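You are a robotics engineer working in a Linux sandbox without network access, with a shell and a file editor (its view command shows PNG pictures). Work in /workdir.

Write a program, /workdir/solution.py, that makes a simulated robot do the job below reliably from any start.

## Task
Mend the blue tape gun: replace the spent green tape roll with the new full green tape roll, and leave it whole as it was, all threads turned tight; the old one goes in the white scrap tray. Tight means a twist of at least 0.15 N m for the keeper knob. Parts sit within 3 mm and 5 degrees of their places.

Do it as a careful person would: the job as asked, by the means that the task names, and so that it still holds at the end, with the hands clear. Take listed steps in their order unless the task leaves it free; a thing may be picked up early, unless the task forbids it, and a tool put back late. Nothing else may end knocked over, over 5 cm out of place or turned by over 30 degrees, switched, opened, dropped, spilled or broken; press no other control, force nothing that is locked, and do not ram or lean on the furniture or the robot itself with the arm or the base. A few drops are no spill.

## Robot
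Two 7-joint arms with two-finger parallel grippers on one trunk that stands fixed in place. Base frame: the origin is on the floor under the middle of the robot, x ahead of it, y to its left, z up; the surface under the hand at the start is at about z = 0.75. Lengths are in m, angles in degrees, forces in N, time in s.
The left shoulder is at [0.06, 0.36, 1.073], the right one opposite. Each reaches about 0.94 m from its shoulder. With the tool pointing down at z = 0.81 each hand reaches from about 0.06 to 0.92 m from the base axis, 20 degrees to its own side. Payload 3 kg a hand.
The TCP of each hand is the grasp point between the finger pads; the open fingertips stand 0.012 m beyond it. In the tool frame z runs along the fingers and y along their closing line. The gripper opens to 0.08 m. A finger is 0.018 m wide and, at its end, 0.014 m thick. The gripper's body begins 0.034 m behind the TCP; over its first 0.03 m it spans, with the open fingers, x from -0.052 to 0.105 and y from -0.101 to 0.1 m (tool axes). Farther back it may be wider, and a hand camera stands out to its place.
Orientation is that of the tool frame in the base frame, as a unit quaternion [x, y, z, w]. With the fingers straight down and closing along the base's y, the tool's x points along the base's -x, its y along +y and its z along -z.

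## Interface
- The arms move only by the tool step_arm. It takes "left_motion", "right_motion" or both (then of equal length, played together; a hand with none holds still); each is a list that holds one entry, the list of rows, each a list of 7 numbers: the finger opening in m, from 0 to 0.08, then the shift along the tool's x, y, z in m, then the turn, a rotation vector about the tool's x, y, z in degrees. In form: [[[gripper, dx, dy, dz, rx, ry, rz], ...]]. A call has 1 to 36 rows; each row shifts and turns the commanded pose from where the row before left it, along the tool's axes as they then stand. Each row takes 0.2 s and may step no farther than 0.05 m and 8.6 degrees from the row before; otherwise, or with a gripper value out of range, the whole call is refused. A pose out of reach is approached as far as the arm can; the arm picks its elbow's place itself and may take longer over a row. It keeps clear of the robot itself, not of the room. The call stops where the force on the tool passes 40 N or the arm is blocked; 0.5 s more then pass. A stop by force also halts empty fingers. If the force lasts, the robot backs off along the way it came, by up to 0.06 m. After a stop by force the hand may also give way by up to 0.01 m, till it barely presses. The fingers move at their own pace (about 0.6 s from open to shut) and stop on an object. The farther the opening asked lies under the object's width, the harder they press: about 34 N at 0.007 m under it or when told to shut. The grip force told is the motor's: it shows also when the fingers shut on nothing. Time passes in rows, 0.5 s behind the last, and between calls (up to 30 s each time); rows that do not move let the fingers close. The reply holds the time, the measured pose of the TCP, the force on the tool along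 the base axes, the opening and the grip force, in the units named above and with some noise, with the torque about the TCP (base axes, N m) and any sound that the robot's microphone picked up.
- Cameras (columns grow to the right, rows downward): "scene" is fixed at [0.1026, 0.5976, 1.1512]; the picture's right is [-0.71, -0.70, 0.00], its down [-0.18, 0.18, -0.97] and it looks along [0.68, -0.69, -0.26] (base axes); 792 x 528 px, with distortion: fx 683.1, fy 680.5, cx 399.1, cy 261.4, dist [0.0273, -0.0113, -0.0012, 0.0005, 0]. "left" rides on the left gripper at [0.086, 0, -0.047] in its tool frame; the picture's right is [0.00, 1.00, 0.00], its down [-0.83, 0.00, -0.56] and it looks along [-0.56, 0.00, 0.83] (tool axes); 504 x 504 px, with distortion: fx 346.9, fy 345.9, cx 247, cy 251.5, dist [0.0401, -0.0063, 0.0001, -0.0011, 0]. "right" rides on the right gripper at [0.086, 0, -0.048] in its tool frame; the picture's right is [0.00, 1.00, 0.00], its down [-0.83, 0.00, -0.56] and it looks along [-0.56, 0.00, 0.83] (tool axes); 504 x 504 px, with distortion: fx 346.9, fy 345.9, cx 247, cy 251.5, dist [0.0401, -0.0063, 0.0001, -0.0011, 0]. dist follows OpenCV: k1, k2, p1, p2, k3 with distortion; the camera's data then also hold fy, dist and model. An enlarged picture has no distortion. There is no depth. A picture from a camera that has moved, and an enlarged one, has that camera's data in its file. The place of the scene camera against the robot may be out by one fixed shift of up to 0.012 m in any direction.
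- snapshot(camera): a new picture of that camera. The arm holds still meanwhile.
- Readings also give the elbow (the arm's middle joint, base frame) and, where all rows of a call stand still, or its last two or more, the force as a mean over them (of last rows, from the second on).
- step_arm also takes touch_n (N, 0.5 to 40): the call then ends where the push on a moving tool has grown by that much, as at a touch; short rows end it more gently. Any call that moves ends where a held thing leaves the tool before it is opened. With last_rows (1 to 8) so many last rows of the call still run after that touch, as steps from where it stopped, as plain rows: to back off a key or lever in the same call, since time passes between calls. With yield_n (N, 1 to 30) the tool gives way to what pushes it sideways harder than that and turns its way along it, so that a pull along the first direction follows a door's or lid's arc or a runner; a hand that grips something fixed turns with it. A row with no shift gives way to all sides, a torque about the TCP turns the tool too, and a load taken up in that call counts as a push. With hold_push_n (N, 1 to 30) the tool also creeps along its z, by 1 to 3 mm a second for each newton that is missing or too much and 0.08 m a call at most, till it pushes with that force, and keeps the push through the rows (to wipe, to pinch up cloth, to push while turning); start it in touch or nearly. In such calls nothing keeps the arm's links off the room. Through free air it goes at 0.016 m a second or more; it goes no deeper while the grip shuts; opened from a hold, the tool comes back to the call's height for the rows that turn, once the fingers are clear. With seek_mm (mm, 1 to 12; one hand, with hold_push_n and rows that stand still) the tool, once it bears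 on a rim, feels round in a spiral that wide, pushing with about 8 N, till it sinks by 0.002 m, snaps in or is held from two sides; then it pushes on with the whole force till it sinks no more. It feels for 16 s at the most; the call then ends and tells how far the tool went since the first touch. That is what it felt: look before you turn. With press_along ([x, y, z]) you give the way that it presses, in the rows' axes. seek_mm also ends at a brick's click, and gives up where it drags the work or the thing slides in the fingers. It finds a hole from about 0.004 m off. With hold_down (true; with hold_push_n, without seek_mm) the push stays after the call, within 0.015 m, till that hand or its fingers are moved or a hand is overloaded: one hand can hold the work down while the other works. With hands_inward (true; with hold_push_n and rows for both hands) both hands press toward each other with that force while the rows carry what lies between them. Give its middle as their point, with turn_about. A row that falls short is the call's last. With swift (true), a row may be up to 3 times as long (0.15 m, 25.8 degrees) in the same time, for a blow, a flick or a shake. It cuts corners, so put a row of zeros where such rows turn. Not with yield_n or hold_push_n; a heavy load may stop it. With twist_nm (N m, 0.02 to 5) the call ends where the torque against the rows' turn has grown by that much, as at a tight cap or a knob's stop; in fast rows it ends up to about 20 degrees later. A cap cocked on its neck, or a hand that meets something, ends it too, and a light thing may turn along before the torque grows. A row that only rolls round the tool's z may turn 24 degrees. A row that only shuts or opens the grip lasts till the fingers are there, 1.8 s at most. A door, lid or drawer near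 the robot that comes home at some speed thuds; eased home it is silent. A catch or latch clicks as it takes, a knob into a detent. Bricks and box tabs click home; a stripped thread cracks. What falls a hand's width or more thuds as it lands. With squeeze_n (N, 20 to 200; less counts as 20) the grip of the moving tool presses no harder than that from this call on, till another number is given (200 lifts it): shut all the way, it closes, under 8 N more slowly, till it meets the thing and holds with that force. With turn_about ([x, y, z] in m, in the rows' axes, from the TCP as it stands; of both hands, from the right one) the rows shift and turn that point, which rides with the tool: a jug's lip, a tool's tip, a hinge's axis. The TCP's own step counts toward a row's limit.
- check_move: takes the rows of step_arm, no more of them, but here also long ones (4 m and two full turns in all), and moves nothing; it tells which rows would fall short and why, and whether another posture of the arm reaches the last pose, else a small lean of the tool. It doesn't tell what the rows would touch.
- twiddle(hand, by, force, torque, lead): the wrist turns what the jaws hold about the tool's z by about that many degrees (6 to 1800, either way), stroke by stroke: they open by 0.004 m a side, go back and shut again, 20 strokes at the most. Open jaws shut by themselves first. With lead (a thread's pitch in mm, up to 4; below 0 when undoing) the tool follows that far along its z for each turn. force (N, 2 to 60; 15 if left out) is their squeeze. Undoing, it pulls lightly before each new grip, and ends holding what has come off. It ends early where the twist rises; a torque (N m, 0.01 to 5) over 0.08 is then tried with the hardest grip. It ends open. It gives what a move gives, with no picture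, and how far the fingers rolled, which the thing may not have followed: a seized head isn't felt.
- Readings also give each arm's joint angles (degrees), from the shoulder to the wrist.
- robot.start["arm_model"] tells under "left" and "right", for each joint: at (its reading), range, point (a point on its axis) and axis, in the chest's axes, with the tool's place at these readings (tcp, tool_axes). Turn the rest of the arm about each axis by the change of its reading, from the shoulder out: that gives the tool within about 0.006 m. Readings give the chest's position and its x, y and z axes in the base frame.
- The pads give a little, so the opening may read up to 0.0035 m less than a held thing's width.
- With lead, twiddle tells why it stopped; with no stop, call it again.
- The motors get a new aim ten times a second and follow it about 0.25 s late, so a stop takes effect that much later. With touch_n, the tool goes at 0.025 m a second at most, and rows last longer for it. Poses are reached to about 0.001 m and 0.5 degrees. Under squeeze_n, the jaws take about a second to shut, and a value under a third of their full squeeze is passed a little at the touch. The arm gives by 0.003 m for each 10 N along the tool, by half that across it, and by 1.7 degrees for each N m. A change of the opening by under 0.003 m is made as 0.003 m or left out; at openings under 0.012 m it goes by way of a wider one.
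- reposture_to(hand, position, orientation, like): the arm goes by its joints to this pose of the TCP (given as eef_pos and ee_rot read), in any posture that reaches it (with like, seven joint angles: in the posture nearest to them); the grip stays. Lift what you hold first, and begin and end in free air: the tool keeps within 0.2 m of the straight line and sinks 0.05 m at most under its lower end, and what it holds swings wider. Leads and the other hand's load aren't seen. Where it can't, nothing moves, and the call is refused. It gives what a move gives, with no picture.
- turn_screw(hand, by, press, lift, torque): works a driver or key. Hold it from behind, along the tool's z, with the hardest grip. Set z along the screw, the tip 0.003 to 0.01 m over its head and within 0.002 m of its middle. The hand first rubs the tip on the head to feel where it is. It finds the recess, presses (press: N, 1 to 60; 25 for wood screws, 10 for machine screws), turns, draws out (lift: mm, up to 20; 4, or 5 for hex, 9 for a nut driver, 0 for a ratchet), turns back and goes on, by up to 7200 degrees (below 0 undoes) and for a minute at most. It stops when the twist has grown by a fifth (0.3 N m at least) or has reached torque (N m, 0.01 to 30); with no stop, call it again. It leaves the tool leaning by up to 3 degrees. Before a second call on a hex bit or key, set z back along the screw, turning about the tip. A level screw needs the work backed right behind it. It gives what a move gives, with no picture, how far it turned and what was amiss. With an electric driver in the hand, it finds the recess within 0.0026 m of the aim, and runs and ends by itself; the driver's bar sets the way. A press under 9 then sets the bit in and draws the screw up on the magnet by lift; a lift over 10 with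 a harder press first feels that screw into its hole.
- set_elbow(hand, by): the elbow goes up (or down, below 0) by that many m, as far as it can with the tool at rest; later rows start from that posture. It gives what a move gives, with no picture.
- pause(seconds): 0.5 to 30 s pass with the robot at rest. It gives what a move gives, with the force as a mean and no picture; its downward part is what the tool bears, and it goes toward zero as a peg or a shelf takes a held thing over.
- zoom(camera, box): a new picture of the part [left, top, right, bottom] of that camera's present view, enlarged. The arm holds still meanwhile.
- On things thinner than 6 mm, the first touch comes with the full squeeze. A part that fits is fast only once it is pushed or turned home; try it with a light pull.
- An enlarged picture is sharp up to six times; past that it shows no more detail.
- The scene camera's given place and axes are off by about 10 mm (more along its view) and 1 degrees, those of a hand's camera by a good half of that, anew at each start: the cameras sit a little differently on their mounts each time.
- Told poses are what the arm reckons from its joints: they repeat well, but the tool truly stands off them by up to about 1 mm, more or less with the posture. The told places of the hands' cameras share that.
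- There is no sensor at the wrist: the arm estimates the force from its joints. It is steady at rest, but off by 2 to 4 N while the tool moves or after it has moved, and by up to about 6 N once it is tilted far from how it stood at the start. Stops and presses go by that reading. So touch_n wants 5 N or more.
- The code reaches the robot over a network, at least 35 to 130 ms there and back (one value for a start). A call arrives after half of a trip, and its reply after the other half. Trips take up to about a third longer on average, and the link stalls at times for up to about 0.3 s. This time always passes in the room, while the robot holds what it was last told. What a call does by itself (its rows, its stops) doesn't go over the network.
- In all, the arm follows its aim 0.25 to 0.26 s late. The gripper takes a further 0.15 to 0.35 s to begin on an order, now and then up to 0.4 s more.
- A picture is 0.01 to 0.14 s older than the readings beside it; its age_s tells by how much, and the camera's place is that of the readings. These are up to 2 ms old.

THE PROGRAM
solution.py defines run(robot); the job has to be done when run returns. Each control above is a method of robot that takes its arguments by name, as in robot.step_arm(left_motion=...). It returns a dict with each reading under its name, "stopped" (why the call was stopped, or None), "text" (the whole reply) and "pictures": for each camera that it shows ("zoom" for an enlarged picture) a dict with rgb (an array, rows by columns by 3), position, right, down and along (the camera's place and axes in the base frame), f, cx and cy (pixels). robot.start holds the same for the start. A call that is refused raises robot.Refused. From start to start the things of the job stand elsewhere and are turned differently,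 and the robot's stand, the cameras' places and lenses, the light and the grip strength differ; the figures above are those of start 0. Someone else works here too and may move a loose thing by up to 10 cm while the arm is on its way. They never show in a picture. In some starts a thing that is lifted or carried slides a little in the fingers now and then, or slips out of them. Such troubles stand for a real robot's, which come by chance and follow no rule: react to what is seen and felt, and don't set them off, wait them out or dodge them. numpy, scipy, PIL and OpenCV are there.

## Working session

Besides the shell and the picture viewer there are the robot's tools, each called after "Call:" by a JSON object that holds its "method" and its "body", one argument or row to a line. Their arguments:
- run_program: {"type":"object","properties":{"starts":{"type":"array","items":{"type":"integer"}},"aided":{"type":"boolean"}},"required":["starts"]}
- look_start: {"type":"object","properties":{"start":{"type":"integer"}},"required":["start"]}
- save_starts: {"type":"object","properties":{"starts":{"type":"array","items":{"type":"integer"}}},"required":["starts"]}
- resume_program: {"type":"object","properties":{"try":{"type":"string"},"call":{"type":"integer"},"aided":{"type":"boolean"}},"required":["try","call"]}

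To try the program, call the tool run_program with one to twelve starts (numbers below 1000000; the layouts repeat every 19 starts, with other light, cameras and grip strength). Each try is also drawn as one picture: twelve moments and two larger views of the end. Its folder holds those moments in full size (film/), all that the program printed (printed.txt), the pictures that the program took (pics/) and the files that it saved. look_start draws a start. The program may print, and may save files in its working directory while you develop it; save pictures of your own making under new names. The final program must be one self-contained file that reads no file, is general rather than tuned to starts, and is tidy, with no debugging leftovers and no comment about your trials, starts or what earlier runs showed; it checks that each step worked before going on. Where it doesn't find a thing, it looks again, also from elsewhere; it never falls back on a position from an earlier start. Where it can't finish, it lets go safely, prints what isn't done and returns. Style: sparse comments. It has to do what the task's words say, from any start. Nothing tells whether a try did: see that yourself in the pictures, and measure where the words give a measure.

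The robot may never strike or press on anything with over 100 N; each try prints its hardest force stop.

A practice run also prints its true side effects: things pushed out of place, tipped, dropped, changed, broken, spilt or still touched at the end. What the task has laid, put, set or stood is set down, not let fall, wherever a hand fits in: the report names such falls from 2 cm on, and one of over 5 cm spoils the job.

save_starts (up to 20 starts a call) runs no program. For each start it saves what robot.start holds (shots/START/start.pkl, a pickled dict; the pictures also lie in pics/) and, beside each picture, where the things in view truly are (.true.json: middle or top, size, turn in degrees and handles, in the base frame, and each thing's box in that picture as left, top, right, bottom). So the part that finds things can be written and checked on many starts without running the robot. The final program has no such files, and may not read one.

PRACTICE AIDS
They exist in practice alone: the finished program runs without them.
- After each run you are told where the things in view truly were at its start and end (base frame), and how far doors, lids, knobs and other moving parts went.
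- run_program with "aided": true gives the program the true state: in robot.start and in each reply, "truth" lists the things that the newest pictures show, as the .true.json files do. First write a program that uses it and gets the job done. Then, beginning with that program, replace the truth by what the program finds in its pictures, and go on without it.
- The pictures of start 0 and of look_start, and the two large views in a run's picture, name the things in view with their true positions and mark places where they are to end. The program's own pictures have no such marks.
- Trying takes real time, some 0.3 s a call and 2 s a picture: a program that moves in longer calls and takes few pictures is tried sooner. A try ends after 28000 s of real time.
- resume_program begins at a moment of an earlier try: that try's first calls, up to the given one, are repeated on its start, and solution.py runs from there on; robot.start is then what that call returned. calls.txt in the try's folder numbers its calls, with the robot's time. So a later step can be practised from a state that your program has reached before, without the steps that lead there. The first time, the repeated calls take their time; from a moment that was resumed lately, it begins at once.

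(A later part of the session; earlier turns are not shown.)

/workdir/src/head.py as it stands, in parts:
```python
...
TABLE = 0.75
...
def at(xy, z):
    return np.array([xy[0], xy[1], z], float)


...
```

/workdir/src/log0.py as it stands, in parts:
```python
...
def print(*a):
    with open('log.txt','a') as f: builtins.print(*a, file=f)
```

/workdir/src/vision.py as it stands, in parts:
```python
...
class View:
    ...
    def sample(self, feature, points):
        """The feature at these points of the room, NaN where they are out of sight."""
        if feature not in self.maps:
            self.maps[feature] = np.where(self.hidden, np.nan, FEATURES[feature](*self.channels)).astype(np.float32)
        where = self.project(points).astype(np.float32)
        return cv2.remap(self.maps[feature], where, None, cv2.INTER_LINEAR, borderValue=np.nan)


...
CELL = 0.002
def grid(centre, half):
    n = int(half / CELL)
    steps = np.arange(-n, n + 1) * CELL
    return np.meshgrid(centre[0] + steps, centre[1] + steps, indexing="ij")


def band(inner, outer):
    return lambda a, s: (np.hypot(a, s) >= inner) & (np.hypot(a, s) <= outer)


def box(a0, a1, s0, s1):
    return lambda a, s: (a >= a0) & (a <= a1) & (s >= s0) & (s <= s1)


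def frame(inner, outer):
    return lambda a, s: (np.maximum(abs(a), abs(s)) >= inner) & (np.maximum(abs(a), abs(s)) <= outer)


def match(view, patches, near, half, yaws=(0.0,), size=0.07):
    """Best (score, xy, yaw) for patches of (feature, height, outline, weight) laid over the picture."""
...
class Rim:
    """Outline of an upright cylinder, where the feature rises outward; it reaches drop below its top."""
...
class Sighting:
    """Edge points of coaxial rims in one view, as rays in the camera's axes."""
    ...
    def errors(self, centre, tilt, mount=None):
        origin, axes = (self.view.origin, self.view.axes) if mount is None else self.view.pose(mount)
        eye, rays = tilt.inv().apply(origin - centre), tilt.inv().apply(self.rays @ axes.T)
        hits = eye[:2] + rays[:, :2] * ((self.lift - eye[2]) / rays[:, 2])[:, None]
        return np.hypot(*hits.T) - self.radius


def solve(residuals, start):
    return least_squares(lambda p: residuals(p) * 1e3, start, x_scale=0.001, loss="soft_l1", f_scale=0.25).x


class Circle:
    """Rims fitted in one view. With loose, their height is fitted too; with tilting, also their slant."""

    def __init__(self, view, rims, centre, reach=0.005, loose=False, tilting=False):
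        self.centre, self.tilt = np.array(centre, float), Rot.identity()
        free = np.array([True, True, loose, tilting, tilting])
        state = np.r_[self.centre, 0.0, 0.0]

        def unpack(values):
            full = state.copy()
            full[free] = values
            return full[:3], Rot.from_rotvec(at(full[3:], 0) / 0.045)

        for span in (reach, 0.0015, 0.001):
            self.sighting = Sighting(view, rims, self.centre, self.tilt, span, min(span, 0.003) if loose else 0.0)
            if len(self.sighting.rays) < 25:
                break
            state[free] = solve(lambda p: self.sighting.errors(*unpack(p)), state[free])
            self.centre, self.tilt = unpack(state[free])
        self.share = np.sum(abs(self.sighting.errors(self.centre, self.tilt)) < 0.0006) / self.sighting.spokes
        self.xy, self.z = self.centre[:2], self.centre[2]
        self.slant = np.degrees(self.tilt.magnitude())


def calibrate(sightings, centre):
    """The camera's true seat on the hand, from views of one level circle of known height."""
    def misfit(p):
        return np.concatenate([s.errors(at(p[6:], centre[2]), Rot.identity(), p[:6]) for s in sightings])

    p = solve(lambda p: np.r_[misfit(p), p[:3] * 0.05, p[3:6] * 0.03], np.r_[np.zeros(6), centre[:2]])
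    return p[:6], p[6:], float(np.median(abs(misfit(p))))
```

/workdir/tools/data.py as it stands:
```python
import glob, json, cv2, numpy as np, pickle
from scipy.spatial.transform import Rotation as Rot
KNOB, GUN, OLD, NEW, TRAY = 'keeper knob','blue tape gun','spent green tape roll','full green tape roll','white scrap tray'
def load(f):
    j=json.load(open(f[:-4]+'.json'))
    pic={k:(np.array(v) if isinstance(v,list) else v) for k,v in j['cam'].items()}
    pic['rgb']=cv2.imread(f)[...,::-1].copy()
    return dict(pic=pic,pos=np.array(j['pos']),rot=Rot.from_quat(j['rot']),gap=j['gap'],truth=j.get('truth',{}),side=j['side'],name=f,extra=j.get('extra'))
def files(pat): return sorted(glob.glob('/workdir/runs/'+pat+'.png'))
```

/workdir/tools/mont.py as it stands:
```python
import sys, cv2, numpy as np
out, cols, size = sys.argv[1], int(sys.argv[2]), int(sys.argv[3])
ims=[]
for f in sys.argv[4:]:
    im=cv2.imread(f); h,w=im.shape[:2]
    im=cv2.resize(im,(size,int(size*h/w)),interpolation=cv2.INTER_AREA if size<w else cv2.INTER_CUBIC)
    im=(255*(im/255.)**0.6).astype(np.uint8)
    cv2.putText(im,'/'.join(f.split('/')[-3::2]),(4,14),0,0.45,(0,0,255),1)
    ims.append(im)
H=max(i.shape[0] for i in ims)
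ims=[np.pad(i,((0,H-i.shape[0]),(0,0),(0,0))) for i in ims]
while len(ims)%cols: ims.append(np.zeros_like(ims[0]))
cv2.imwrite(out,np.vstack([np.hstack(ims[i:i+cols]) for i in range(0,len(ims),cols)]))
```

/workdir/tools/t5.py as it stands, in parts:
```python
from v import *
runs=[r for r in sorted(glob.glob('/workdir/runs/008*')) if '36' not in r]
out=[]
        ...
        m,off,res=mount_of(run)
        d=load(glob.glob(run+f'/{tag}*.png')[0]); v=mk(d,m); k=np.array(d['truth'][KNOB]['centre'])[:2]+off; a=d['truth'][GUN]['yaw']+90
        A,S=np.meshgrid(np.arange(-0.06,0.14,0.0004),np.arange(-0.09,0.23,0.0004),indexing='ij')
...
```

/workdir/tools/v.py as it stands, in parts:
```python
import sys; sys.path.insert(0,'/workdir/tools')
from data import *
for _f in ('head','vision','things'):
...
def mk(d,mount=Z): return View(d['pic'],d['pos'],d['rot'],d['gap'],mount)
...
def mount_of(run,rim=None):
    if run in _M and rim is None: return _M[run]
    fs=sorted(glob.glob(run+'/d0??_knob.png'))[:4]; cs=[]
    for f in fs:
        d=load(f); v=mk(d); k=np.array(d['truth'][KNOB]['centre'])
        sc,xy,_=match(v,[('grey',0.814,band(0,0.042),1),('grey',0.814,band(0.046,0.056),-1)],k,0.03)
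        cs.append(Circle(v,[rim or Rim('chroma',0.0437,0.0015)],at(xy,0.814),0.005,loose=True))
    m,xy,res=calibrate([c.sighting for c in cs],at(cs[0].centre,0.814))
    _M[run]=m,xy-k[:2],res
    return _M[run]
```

View /workdir/view/a.png

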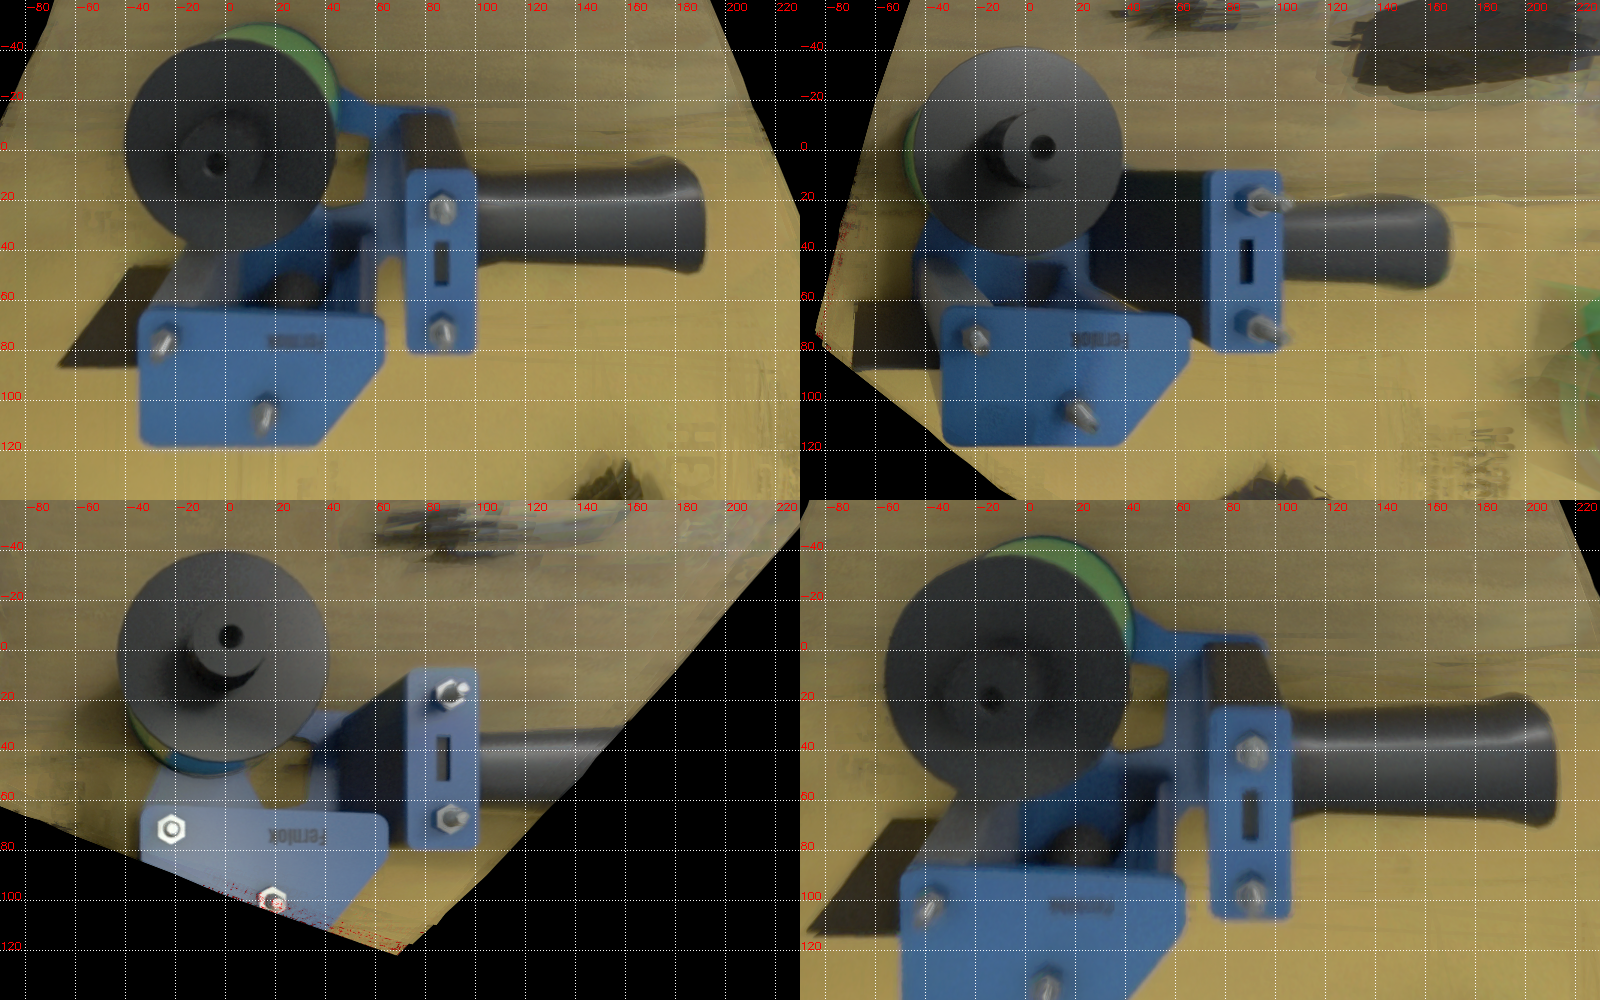

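```bash
cd /workdir && grep -n "twiddle\|knob_on\|knob_turned\|knob_off\|!!" runs/007_start9/log.txt | cut -c1-420; grep -n -B8 "knob_on" runs/007_start9/log.txt | cut -c1-260; grep -h '!!' runs/008*/log.txt | cut -c1-200 | sort | uniq -c | sort -rn | head -8; for r in runs/008*; do tail -9 $r/log.txt | grep "0.788\] " | cut -c1-200; done
```

```text
17:   !! stopped in row 1 (left hand): the force on the tool changed by as much as was asked; the commanded pose now lies on the row's line, as far along as the tool got ["left joints allow a turn about the tool's z of: [180.0, -200.0]", "stopped in row 1 (left hand): the force on the tool changed by as much as was asked; the commanded pose now lies on the row's line, as far along as the tool got"]
41:  twiddle {'by': -1800, 'force': 20, 'lead': -1.25} [ 0.7613 -0.1828  0.8331] 230 [ 0.6 -0.5] [ 2.56 -0.55 -0.92] 0.0455 0.1 117.2 ['fingers rolled: -950.0', 'strokes: 6']
42:  twiddle {'by': -1800, 'force': 20, 'lead': -1.25} [ 0.7597 -0.1845  0.835 ] 220 [ 0.9 -0. ] [ 0.72  0.54 -0.47] 0.0455 0.0 192.8 ['fingers rolled: -890.0', 'strokes: 6']
43:  twiddle {'by': -1800, 'force': 20, 'lead': -1.25} [ 0.7593 -0.1842  0.841 ] 220 [0.5 0.1] [ 0.5 -0.7 -2.8] 0.029 18.6 225.0 ['fingers rolled: -360.0', 'strokes: 3', 'stopped: it has come off its thread and is still held']
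44:  shot d018_knob_off keeper [0.759, -0.184, 0.835] -58.0 0 | blue [0.802, -0.12, 0.792] -94.0 0 | spent [0.759, -0.183, 0.787] -97.0 0 | full [0.558, -0.112, 0.774] -118.0 0
50:   !! stopped in row 1 (right hand): the force on the tool changed by as much as was asked; the commanded pose now lies on the row's line, as far along as the tool got ["right joints allow a turn about the tool's z of: [230.0, -170.0]", "stopped in row 1 (right hand): the force on the tool changed by as much as was asked; the commanded pose now lies on the row's line, as far along as the tool got"]
67:   !! stopped in row 1 (right hand): the force on the tool changed by as much as was asked; the commanded pose now lies on the row's line, as far along as the tool got ["right joints allow a turn about the tool's z of: [240.0, -150.0]", "stopped in row 1 (right hand): the force on the tool changed by as much as was asked; the commanded pose now lies on the row's line, as far along as the tool got"]
89:   !! stopped in row 3 (right hand): the force on the tool changed by as much as was asked; the commanded pose now lies on the row's line, as far along as the tool got ["right joints allow a turn about the tool's z of: [200.0, -170.0]", "stopped in row 3 (right hand): the force on the tool changed by as much as was asked; the commanded pose now lies on the row's line, as far along as the tool got"]
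107:   !! stopped in row 1 (right hand): the force on the tool changed by as much as was asked; the commanded pose now lies on the row's line, as far along as the tool got ["right joints allow a turn about the tool's z of: [210.0, -160.0]", "stopped in row 1 (right hand): the force on the tool changed by as much as was asked; the commanded pose now lies on the row's line, as far along as the tool got"]
109:  shot d041_knob_on keeper [0.76, -0.182, 0.835] 171.0 0 | blue [0.802, -0.118, 0.792] -94.0 0 | spent [0.73, -0.408, 0.778] -100.0 0 | full [0.759, -0.181, 0.787] -118.0 0
110:  twiddle {'by': 1800, 'force': 20, 'lead': 1.25, 'torque': 0.3} [ 0.7594 -0.1822  0.838 ] -105 [-0.3 -0.2] [ 0.18 -0.44 -1.14] 0.0462 0.1 361.7 ['fingers rolled: 1090.0', 'strokes: 7']
111:  shot d042_knob_turned keeper [0.759, -0.182, 0.826] 173.0 0 | blue [0.802, -0.118, 0.792] -94.0 0 | spent [0.73, -0.408, 0.778] -100.0 0 | full [0.759, -0.181, 0.788] -118.0 0
112:  twiddle {'by': 1800, 'force': 20, 'lead': 1.25, 'torque': 0.3} [ 0.7591 -0.182   0.8365] -105 [-0.3  0.5] [ 0.13 -1.42  0.49] 0.0449 0.1 426.3 ['fingers rolled: 900.0', 'strokes: 6']
113:  shot d043_knob_turned keeper [0.759, -0.182, 0.823] -4.0 0 | blue [0.802, -0.117, 0.792] -94.0 0 | spent [0.73, -0.408, 0.778] -100.0 0 | full [0.759, -0.18, 0.788] -118.0 0
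114:  twiddle {'by': 1800, 'force': 20, 'lead': 1.25, 'torque': 0.3} [ 0.7592 -0.1822  0.8351] 49 [-0.3  0.5] [ 1.35 -0.88 -1.14] 0.0446 0.0 472.4 ['fingers rolled: 364.0', 'strokes: 5', 'stopped: the twist at the wrist rose to the torque asked for']
115:  shot d044_knob_turned keeper [0.759, -0.182, 0.822] -24.0 0 | blue [0.802, -0.117, 0.792] -94.0 0 | spent [0.73, -0.408, 0.778] -100.0 0 | full [0.759, -0.181, 0.788] -119.0 0
101-r jaws 0 [ 0.6196 -0.2415  0.7665] F [0.57 0.06 0.8 ] 0.029 40.3 289.8
102-  shot d038_knob_held keeper [0.619, -0.241, 0.761] 171.0 0 | blue [0.802, -0.118, 0.792] -94.0 0 | spent [0.73, -0.408, 0.778] -100.0 0 | full [0.758, -0.181, 0.787] -118.0 0
103-r mv [ 0.619 -0.241  0.857] 86 err [ 0.3 -0.9 -0.5] rot [0.1 0.1 0. ] F [ 1.6  0.7 -2.9] 0.029 40.1 j [ -8  24  19 123 -13  35 -65] 291.0
104-  shot d039_knob_held keeper [0.619, -0.241, 0.851] 171.0 0 | blue [0.802, -0.118, 0.792] -94.0 0 | spent [0.73, -0.408, 0.778] -100.0 0 | full [0.758, -0.181, 0.787] -118.0 0
105-r mv [ 0.7593 -0.1819  0.857 ] 86 err [ 0.7 -0.6 -0.5] rot [ 0. -0. -0.] F [ 1.4 -1.8 -1.2] 0.029 40.3 j [  1  46  17  83 -16  52 -63] 293.2
106-  shot d040_knob_held keeper [0.76, -0.182, 0.85] 171.0 0 | blue [0.802, -0.118, 0.792] -94.0 0 | spent [0.73, -0.408, 0.778] -100.0 0 | full [0.758, -0.181, 0.788] -118.0 0
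107-   !! stopped in row 1 (right hand): the force on the tool changed by as much as was asked; the commanded pose now lies on the row's line, as far along as the tool got ["right joints allow a turn about the tool's z of: [210.0, -160.0]", "stopped in row 1 (
108-r mv [ 0.7593 -0.1819  0.83  ] 86 err [ 1.  -0.4 11.1] rot [0.  0.2 0. ] F [ 1.9 -0.6 -0.3] 0.029 39.5 j [  1  48  17  83 -16  51 -63] 295.0
109:  shot d041_knob_on keeper [0.76, -0.182, 0.835] 171.0 0 | blue [0.802, -0.118, 0.792] -94.0 0 | spent [0.73, -0.408, 0.778] -100.0 0 | full [0.759, -0.181, 0.787] -118.0 0
      9    !! stopped in row 1 (right hand): the force on the tool changed by as much as was asked; the commanded pose now lies on the row's line, as far along as the tool got ["right joints allow a turn abou
      9    !! stopped in row 1 (left hand): the force on the tool changed by as much as was asked; the commanded pose now lies on the row's line, as far along as the tool got ["left joints allow a turn about 
      6    !! None ['right hand out of reach, approached as far as the arm can: row 1 (row 1: the arm is stretched; short by 0.011 m and 0.0 degrees)', "right joints allow a turn about the tool's z of: [150.0
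      4    !! None ['right hand out of reach, approached as far as the arm can: row 1 (row 1: the arm is stretched; short by 0.012 m and 0.0 degrees)', "right joints allow a turn about the tool's z of: [150.0
      4    !! None ['right hand out of reach, approached as far as the arm can: row 1 (row 1: the arm is stretched; short by 0.005 m and 0.0 degrees)', "right joints allow a turn about the tool's z of: [150.0
      2    !! stopped in row 7 (right hand): the force on the tool passed its limit at 40 N (the readings are from after the stop); the commanded pose is now the measured one ["right joints allow a turn about
      2    !! stopped in row 1 (right hand): the force on the tool passed its limit at 40 N (the readings are from after the stop); the commanded pose is now the measured one ["right joints allow a turn about
      2    !! None ['right hand out of reach, approached as far as the arm can: row 2 (row 2: the arm is stretched; short by 0.01 m and 0.0 degrees)', "right joints allow a turn about the tool's z of: [150.0,
l mv [0.664 0.146 0.788] -90 err [-0.5  0.1  0.7] rot [-0.   0.2  0.2] F [ 0.2 -1.7  0.5] 0.08 0.1 j [ 13  40   7 105  -7  35 -66] 87.0
l mv [ 0.67  -0.071  0.788] -90 err [0.9 1.2 0.8] rot [0.1 0.1 0.4] F [ 0.6 -1.  -0.3] 0.0799 0.0 j [ 31  57   5  72  -6  51 -52] 83.0tail: cannot open 'runs/008_start36/log.txt' for reading: No such file or directory
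```

```bash
cd /workdir && python - <<'EOF'
import json,collections,numpy as np
D=collections.defaultdict(list)
for s in range(19):
    th={}
    for c in ('scene','left','right'):
        for t in json.load(open(f'shots/{s}/pics/000_{c}.true.json'))['things']:
            if 'centre' in t: th.setdefault(t['name'],t)
    k=np.array(th['keeper knob']['centre']); n=th.get('full green tape roll')
    for nme,t in th.items(): D[nme].append((*(np.array(t['centre'])-k)[:2],t['foot_top_z'][1],*t['size'][:2]))
    print(s,k[:2],th['blue tape gun']['yaw'],n and n['centre'][:2], th.get('white scrap tray',{}).get('centre'))
np.set_printoptions(precision=3,suppress=True)
for n,v in D.items(): v=np.array(v); print(n,len(v),v.min(0),v.max(0))
EOF
python tools/mont.py view/a.png 4 400 runs/008*/d001*.png; python tools/mont.py view/b.png 2 790 shots/3/pics/000_scene.png shots/12/pics/000_scene.png
```

```text
0 [ 0.702 -0.077] -91.0 [0.863, 0.311] [0.659, -0.278, 0.767]
1 [ 0.762 -0.149] -84.0 [0.898, 0.238] [0.714, -0.323, 0.767]Traceback (most recent call last):
  File "<stdin>", line 9, in <module>
KeyError: 'foot_top_z'
```

View /workdir/view/a.png

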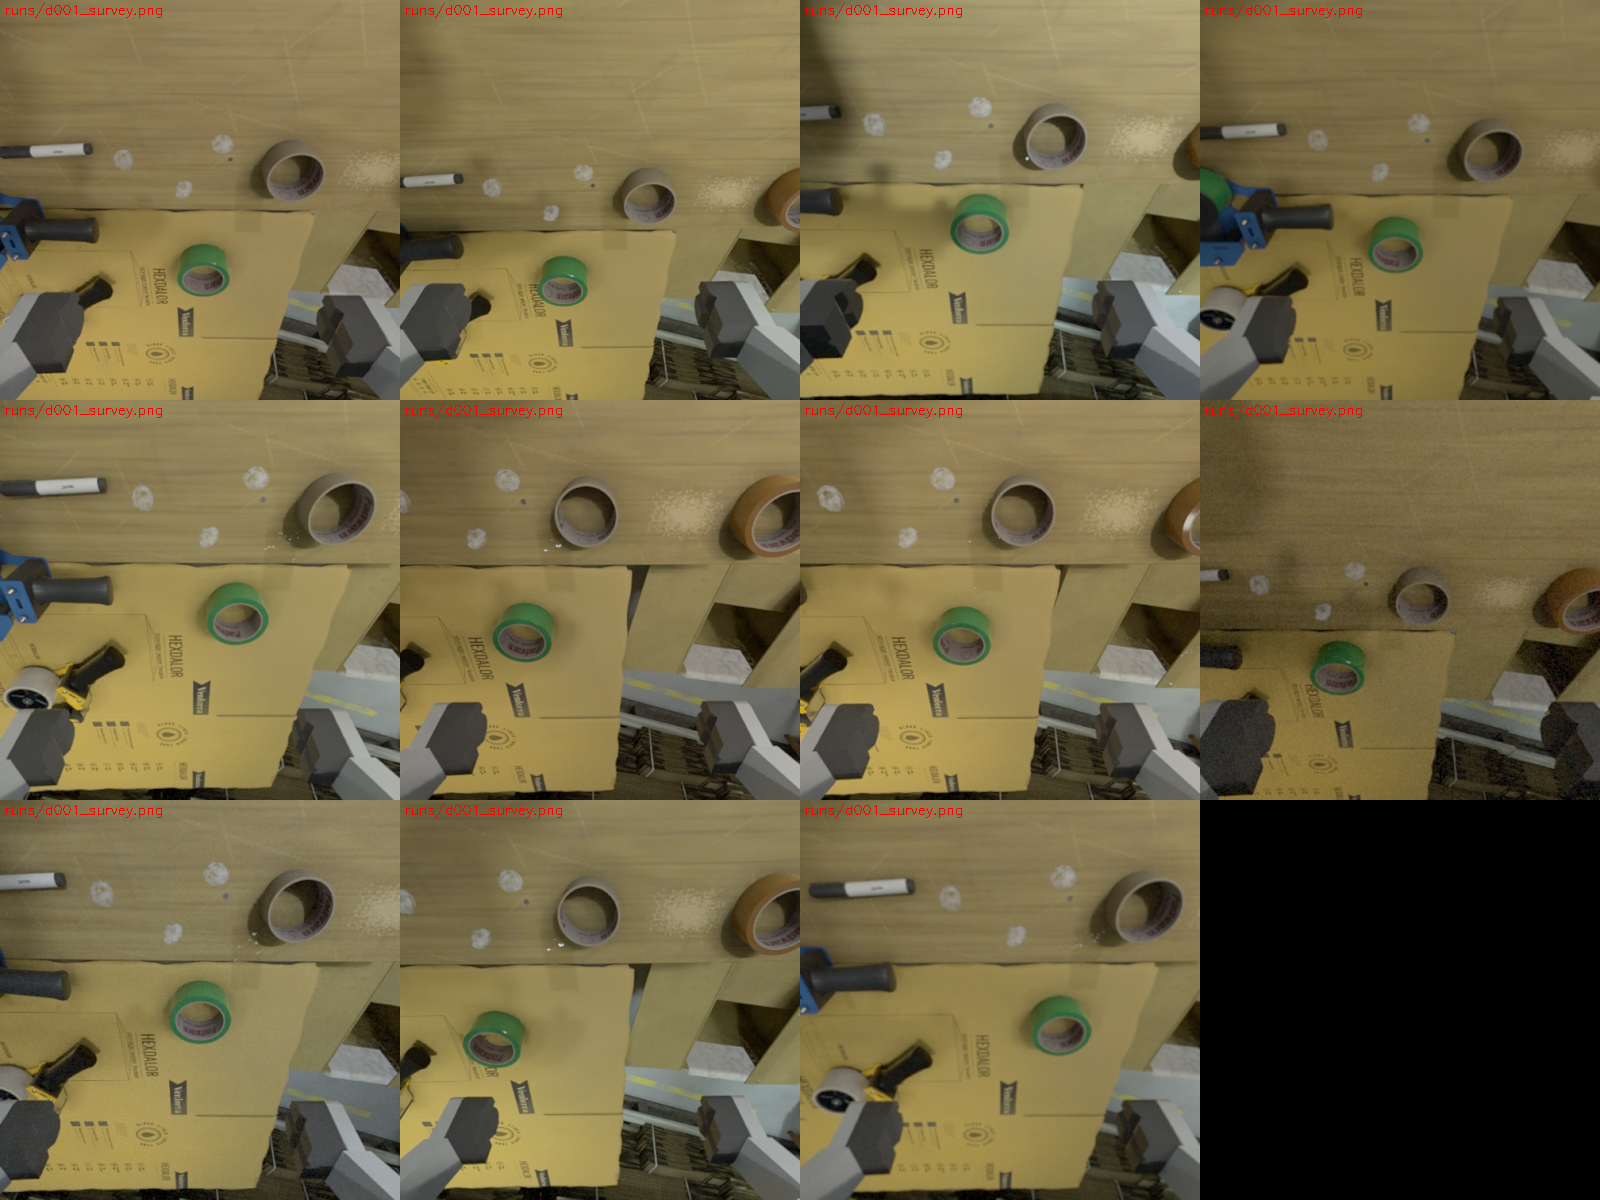

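```bash
cd /workdir && python - <<'EOF'
s=open('src/vision.py').read()
a=s.index('class Circle:'); b=s.index('def calibrate')
s=s[:a]+'''LEVEL, LOOSE, TILTING = np.eye(5)[:2], np.eye(5)[:3], np.eye(5)


class Circle:
    """Rims fitted in one view. Free holds the ways they may move: shifts along, then tilts about the base axes."""

    def __init__(self, view, rims, centre, free=LOOSE, reach=0.005, tilt=(0.0, 0.0)):
        start, moved = np.r_[centre, np.radians(tilt) * 0.045], np.zeros(len(free))

        def pose(values):
            state = start + values @ free
            return state[:3], Rot.from_rotvec(at(state[3:], 0) / 0.045)

        for span in (reach, 0.0015, 0.001):
            self.sighting = Sighting(view, rims, *pose(moved), span, min(span, 0.003) if len(free) > 2 else 0.0)
            if len(self.sighting.rays) < 25:
                break
            moved = solve(lambda p: self.sighting.errors(*pose(p)), moved)
        self.centre, self.tilt = pose(moved)
        self.xy, self.z, self.slant = self.centre[:2], self.centre[2], np.degrees(self.tilt.magnitude())
        self.share = np.sum(abs(self.sighting.errors(self.centre, self.tilt)) < 0.0006) / self.sighting.spokes


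'''+s[b:]
open('src/vision.py','w').write(s)
s=open('tools/v.py').read().replace(",0.005,loose=True)",")")
open('tools/v.py','w').write(s)
EOF
cat > src/things.py <<'EOF'

# ---------------------------------------------------------------- the things of the job

WIDTH = 0.048                   # of a roll
FLANGE_Z = TABLE + 0.013        # the gun lies on its side, hub upward
ROLL_Z = FLANGE_Z + WIDTH
DISC_Z = TABLE + 0.064          # top of the knob's disc when tight
HANDLE = (0.0445, 0.175)        # where to hold the gun, in its own axes from the hub

FLANGE = [Rim("warmer", 0.0425, 0.002)]


class Round:
    """A round part: its look from above, its rims, and how it is gripped."""

    def __init__(self, name, patches, rims, height, yaws=(0.0,)):
        self.name, self.patches, self.rims, self.height, self.yaws = name, patches, rims, height, yaws

    def find(self, view, near, half, top=None, free=LOOSE):
        top = TABLE + self.height if top is None else top
        patches = [(feature, top - drop, outline, weight) for feature, drop, outline, weight in self.patches]
        score, xy, _ = match(view, patches, near, half, self.yaws)
        circle = Circle(view, self.rims, at(xy, top), free, 0.007)
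        circle.score = score
        return circle


def near_half(outline):
    return lambda a, s: outline(a, s) & (a > abs(s) * 0.6)


KNOB = Round("keeper knob",
             [("grey", 0, band(0, 0.042), 1), ("grey", 0, band(0.046, 0.056), -1)],
             [Rim("chroma", 0.0437, 0.0015)], 0.002)
FULL = Round("full roll",
             [("green", 0, band(0.042, 0.049), 1), ("green", 0, band(0.028, 0.038), -1)],
             [Rim("greener", 0.0402), Rim("redder", 0.0497, WIDTH)], WIDTH)
SPENT = Round("spent roll",
              [("green", WIDTH / 2, near_half(band(0.038, 0.045)), 1), ("green", 0, band(0.028, 0.038), -1),
               ("green", WIDTH, near_half(band(0.044, 0.052)), -0.5),
               ("green", 0, lambda a, s: near_half(band(0.043, 0.05))(-a, s), -1)],
              [Rim("red", 0.038), Rim("redder", 0.0412, WIDTH)], WIDTH, range(0, 360, 30))

PLATE_Z, GRIP_Z = TABLE + 0.068, TABLE + 0.037
GUN = [("blue", PLATE_Z, box(0.066, 0.116, -0.032, 0.04), 0.4), ("blue", PLATE_Z, box(0.01, 0.079, 0.075, 0.1), 0.35),
       ("blue", PLATE_Z, box(0.12, 0.13, -0.034, 0.04), -0.2), ("blue", PLATE_Z, box(0.06, 0.118, -0.046, -0.036), -0.2),
       ("blue", PLATE_Z, box(0.008, 0.081, 0.104, 0.114), -0.2), ("blue", PLATE_Z, box(0.084, 0.094, 0.073, 0.102), -0.15),
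       ("grey", GRIP_Z, box(0.028, 0.061, 0.115, 0.2), 0.25),
       ("grey", GRIP_Z, lambda a, s: box(0.023, 0.033, 0.12, 0.18)(abs(a - HANDLE[0]), s), -0.25)]
TRAY = [("pale", TABLE + 0.02, frame(0, 0.066), 1), ("pale", TABLE + 0.02, frame(0.08, 0.096), -1)]


def find_gun(view, near, half, yaws):
    score, xy, yaw = match(view, GUN, near, half, yaws, 0.21)
    return match(view, GUN, xy, 0.012, yaw + np.arange(-6.0, 6.1), 0.21)


def find_tray(view, near, half):
    return match(view, TRAY, near, half, range(0, 90, 6), 0.14)


def free_spot(view, wish, room, taken=()):
    """The place nearest to the wish with bare table all round it."""
    x, y = grid(wish, 0.25)
    floor = np.dstack([x, y, np.full_like(x, TABLE)])
    clutter = sum(view.sample(feature, floor) for feature in ("grey", "green", "blue"))
    clutter = cv2.blur(np.nan_to_num(clutter, nan=1.0), (3, 3)) > 0.4
    for xy, radius in taken:
        clutter |= np.hypot(x - xy[0], y - xy[1]) < radius
    clear = cv2.distanceTransform(np.pad(~clutter, 1).astype(np.uint8), cv2.DIST_L2, 5)[1:-1, 1:-1] * CELL
    cost = np.hypot(x - wish[0], y - wish[1]) + 3 * np.maximum(room - clear, 0)
    best = np.unravel_index(cost.argmin(), cost.shape)
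    return np.array([x[best], y[best]]), clear[best]
EOF
cd tools && cat > t6.py <<'EOF'
from v import *
import time
runs=[r for r in sorted(glob.glob('/workdir/runs/008*')) if '36' not in r]
def L(run,tag): return load(glob.glob(run+f'/{tag}*.png')[0])
def T(d,n): return np.array(d['truth'][n]['centre'][:2])
from data import KNOB as K_,GUN as G_,OLD as O_,NEW as N_,TRAY as T_
for run in runs:
    m,off,res=mount_of(run); t0=time.time()
    d=L(run,'d002'); v=mk(d); sc,xy,yaw=find_gun(v,(0.65,-0.15),0.3,range(-180,180,10))
    s=f"{run[-2:]} gun {sc:.2f} {(xy-T(d,K_))*1e3} {yaw-d['truth'][G_]['yaw']-90:+.0f} ({time.time()-t0:.1f}s)"
    sc,xy,yaw=find_tray(v,(0.65,-0.3),0.3); s+=f" tray {sc:.2f} {(xy-T(d,T_))*1e3}"
    d=L(run,'d003'); sc,xy,yaw=find_tray(mk(d,m),(0.65,-0.3),0.3); s+=f" {sc:.2f} {(xy-T(d,T_))*1e3}"
    for tag in ('d004','d006','d008'):
        d=L(run,tag); sc,xy,yaw=find_gun(mk(d,m),T(d,K_),0.02,[0]); s+=f" | {sc:.2f} {(xy-T(d,K_))*1e3} {yaw-d['truth'][G_]['yaw']-90:+.0f}"
    print(s.replace('  ',' '))
    d=L(run,'d001'); c=FULL.find(mk(d),(0.7,0.25),0.3,free=LEVEL); s=f"   full {c.score:.2f} {c.share:.2f} {(c.xy-T(d,N_))*1e3}"
    for tag in ('d010','d011'):
        d=L(run,tag); c=FULL.find(mk(d),d['pos'],0.15); s+=f" | {c.score:.2f} {c.share:.2f} {(c.centre-at(T(d,N_),0.798))*1e3}"
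    d=L(run,'d009'); xy,cl=free_spot(mk(d,m),T(d,K_)+[-0.21,-0.04],0.08); s+=f" free {(xy-T(d,K_))*1e3} {cl:.3f}"
    d=L(run,'d002'); c=FULL.find(mk(d),T(d,K_),0.15,free=LEVEL); s+=f" nofull {c.score:.2f} {c.share:.2f}"
    c=KNOB.find(mk(d,m),T(d,K_),0.3); s+=f" noknob {c.score:.2f} {c.share:.2f} {c.z:.3f}"
    print(s)
EOF
sed -i 's/^from data import \*/from data import load, files, glob, json, pickle\nfrom data import KNOB as K_,GUN as G_,OLD as O_,NEW as N_,TRAY as T_/; s/\[KNOB\]/[K_]/g' v.py && python t6.py
```

```text
19 gun 0.42 [-10. -13.] +0 (0.8s) tray 0.97 [-1. 0.] 0.96 [ 9. -2.] | 0.92 [ 2. -2.] +0 | 0.82 [0. 2.] +0 | 0.55 [-2. 0.] +0
   full 0.97 0.72 [-4.01  1.4 ] | 1.00 0.98 [2.21 3.71 1.53] | 0.34 0.34 [-4.14  5.64  1.96] free [-210.  -40.] 0.088 nofull 0.32 0.04 noknob 0.47 0.00 0.752
20 gun 0.49 [ 2. -7.] +3 (0.8s) tray 0.82 [ 0. -5.] 0.90 [ 8. -1.] | 0.92 [ 0. -2.] +0 | 0.83 [0. 2.] +0 | 0.51 [-4. 2.] +0
   full 0.94 0.44 [-8.34 -4.07] | 0.93 0.98 [-4.63  6.38 -5.13] | 0.66 0.94 [-4.58  6.49 -5.98] free [-210.  -40.] 0.082 nofull 0.31 0.10 noknob 0.53 0.52 0.811
22 gun 0.86 [-3. -6.] +2 (0.8s) tray 0.88 [-2. -5.] 0.90 [ 8. -1.] | 0.92 [0. 0.] -1 | 0.81 [-2. 2.] +0 | 0.54 [-6. 2.] -1
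   full 0.96 0.37 [-12.07  -9.83] | 0.96 0.96 [-5.96  7.22 -3.04] | 0.70 0.76 [-5.8   6.73 -3.22] free [-210.  -40.] 0.082 nofull 0.31 0.14 noknob 0.54 0.63 0.812
23 gun 0.20 [100. 53.] -116 (0.8s) tray 0.99 [5. 0.] 0.96 [9. 2.] | 0.92 [2. 0.] +0 | 0.81 [2. 2.] +2 | 0.46 [-2. 2.] +1
   full 0.92 0.31 [ 9.65 -1.45] | 0.65 0.90 [ -1.9  -15.28 -12.29] | 0.26 0.05 [-82.42  28.36  -5.68] free [-210.  -40.] 0.082 nofull 0.35 0.00 noknob 0.51 0.00 0.752
24 gun 0.57 [-10.  1.] -3 (0.8s) tray 1.00 [ 3. -3.] 0.97 [ 9. -1.] | 0.92 [ 0. -2.] +0 | 0.81 [ 0. -0.] +1 | 0.51 [-4. 2.] -1
   full 0.98 0.56 [ 2.78 -9.25] | 0.99 0.98 [-5.75 -4.71 -0.79] | 0.76 0.74 [-4.95 -5.38 -1.3 ] free [-210.  -40.] 0.086 nofull 0.30 0.11 noknob 0.53 0.11 0.793
25 gun 0.94 [12. 2.] +1 (0.8s) tray 0.84 [12. 9.] 0.86 [ 8. -1.] | 0.94 [ 4. -2.] +1 | 0.83 [2. 2.] +1 | 0.61 [-4. 2.] -1
   full 0.96 0.51 [ 5.99 -2.14] | 0.94 0.96 [-3.31 -6.05 -3.59] | 0.68 0.72 [-3.02 -6.5  -3.37] free [-210.  -40.] 0.090 nofull 0.30 0.10 noknob 0.68 0.22 0.791
26 gun 0.95 [-6. -6.] +1 (0.8s) tray 0.91 [ 2. -3.] 0.95 [8. 1.] | 0.93 [0. 0.] +0 | 0.82 [0. 4.] +0 | 0.55 [-4. 2.] +0
   full 0.99 0.64 [ 3.88 -5.43] | 0.98 0.97 [-4.72 -4.39 -1.93] | 0.70 0.73 [-4.06 -4.45 -2.44] free [-210.  -40.] 0.082 nofull 0.29 0.09 noknob 0.53 0.60 0.813
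28 gun 0.75 [ 4. -1.] +2 (0.8s) tray 0.64 [-7. 14.] 0.95 [9. 2.] | 0.94 [ 2. -2.] +2 | 0.78 [0. 2.] +1 | 0.55 [-4. 0.] +1
   full 0.95 0.40 [-5.5  -3.92] | 0.91 0.98 [ 6.97 11.56  9.49] | 0.59 0.56 [ 8.86  6.28 10.19] free [-208.  -40.] 0.080 nofull 0.34 0.11 noknob 0.60 0.19 0.798
32 gun 0.89 [1. 2.] -1 (0.8s) tray 0.99 [11. 5.] 0.96 [9. 1.] | 0.93 [2. 0.] +0 | 0.81 [2. 2.] +1 | 0.62 [-4. 4.] -1
   full 0.99 0.76 [ -0.46 -10.56] | 1.00 0.97 [-7.75  0.69  0.46] | 0.78 0.76 [-7.29 -0.06  0.2 ] free [-210.  -40.] 0.090 nofull 0.30 0.08 noknob 0.52 0.03 0.738
35 gun 0.95 [ 2. -5.] +0 (0.8s) tray 0.80 [2. 6.] 0.96 [8. 0.] | 0.92 [ 0. -2.] +1 | 0.83 [-2. 2.] +0 | 0.56 [-2. 0.] +1
   full 0.68 0.20 [1.17 8.11] | 0.77 0.96 [-1.74 -9.11 -8.61] | 0.42 0.68 [-2.15 -9.62 -8.88] free [-210.  -40.] 0.088 nofull 0.26 0.12 noknob 0.54 0.74 0.812
37 gun 0.75 [-5. 3.] -1 (0.8s) tray 1.00 [ 2. -1.] 0.96 [10. 1.] | 0.93 [ 4. -2.] +1 | 0.82 [2. 2.] +1 | 0.58 [-4. 2.] -1
   full 0.93 0.47 [-0.69  3.08] | 0.95 0.94 [ 3.73 -2.61 -4.25] | 0.64 0.63 [ 4.7  -3.93 -2.99] free [-210.  -40.] 0.082 nofull 0.30 0.08 noknob 0.48 0.00 0.752
```

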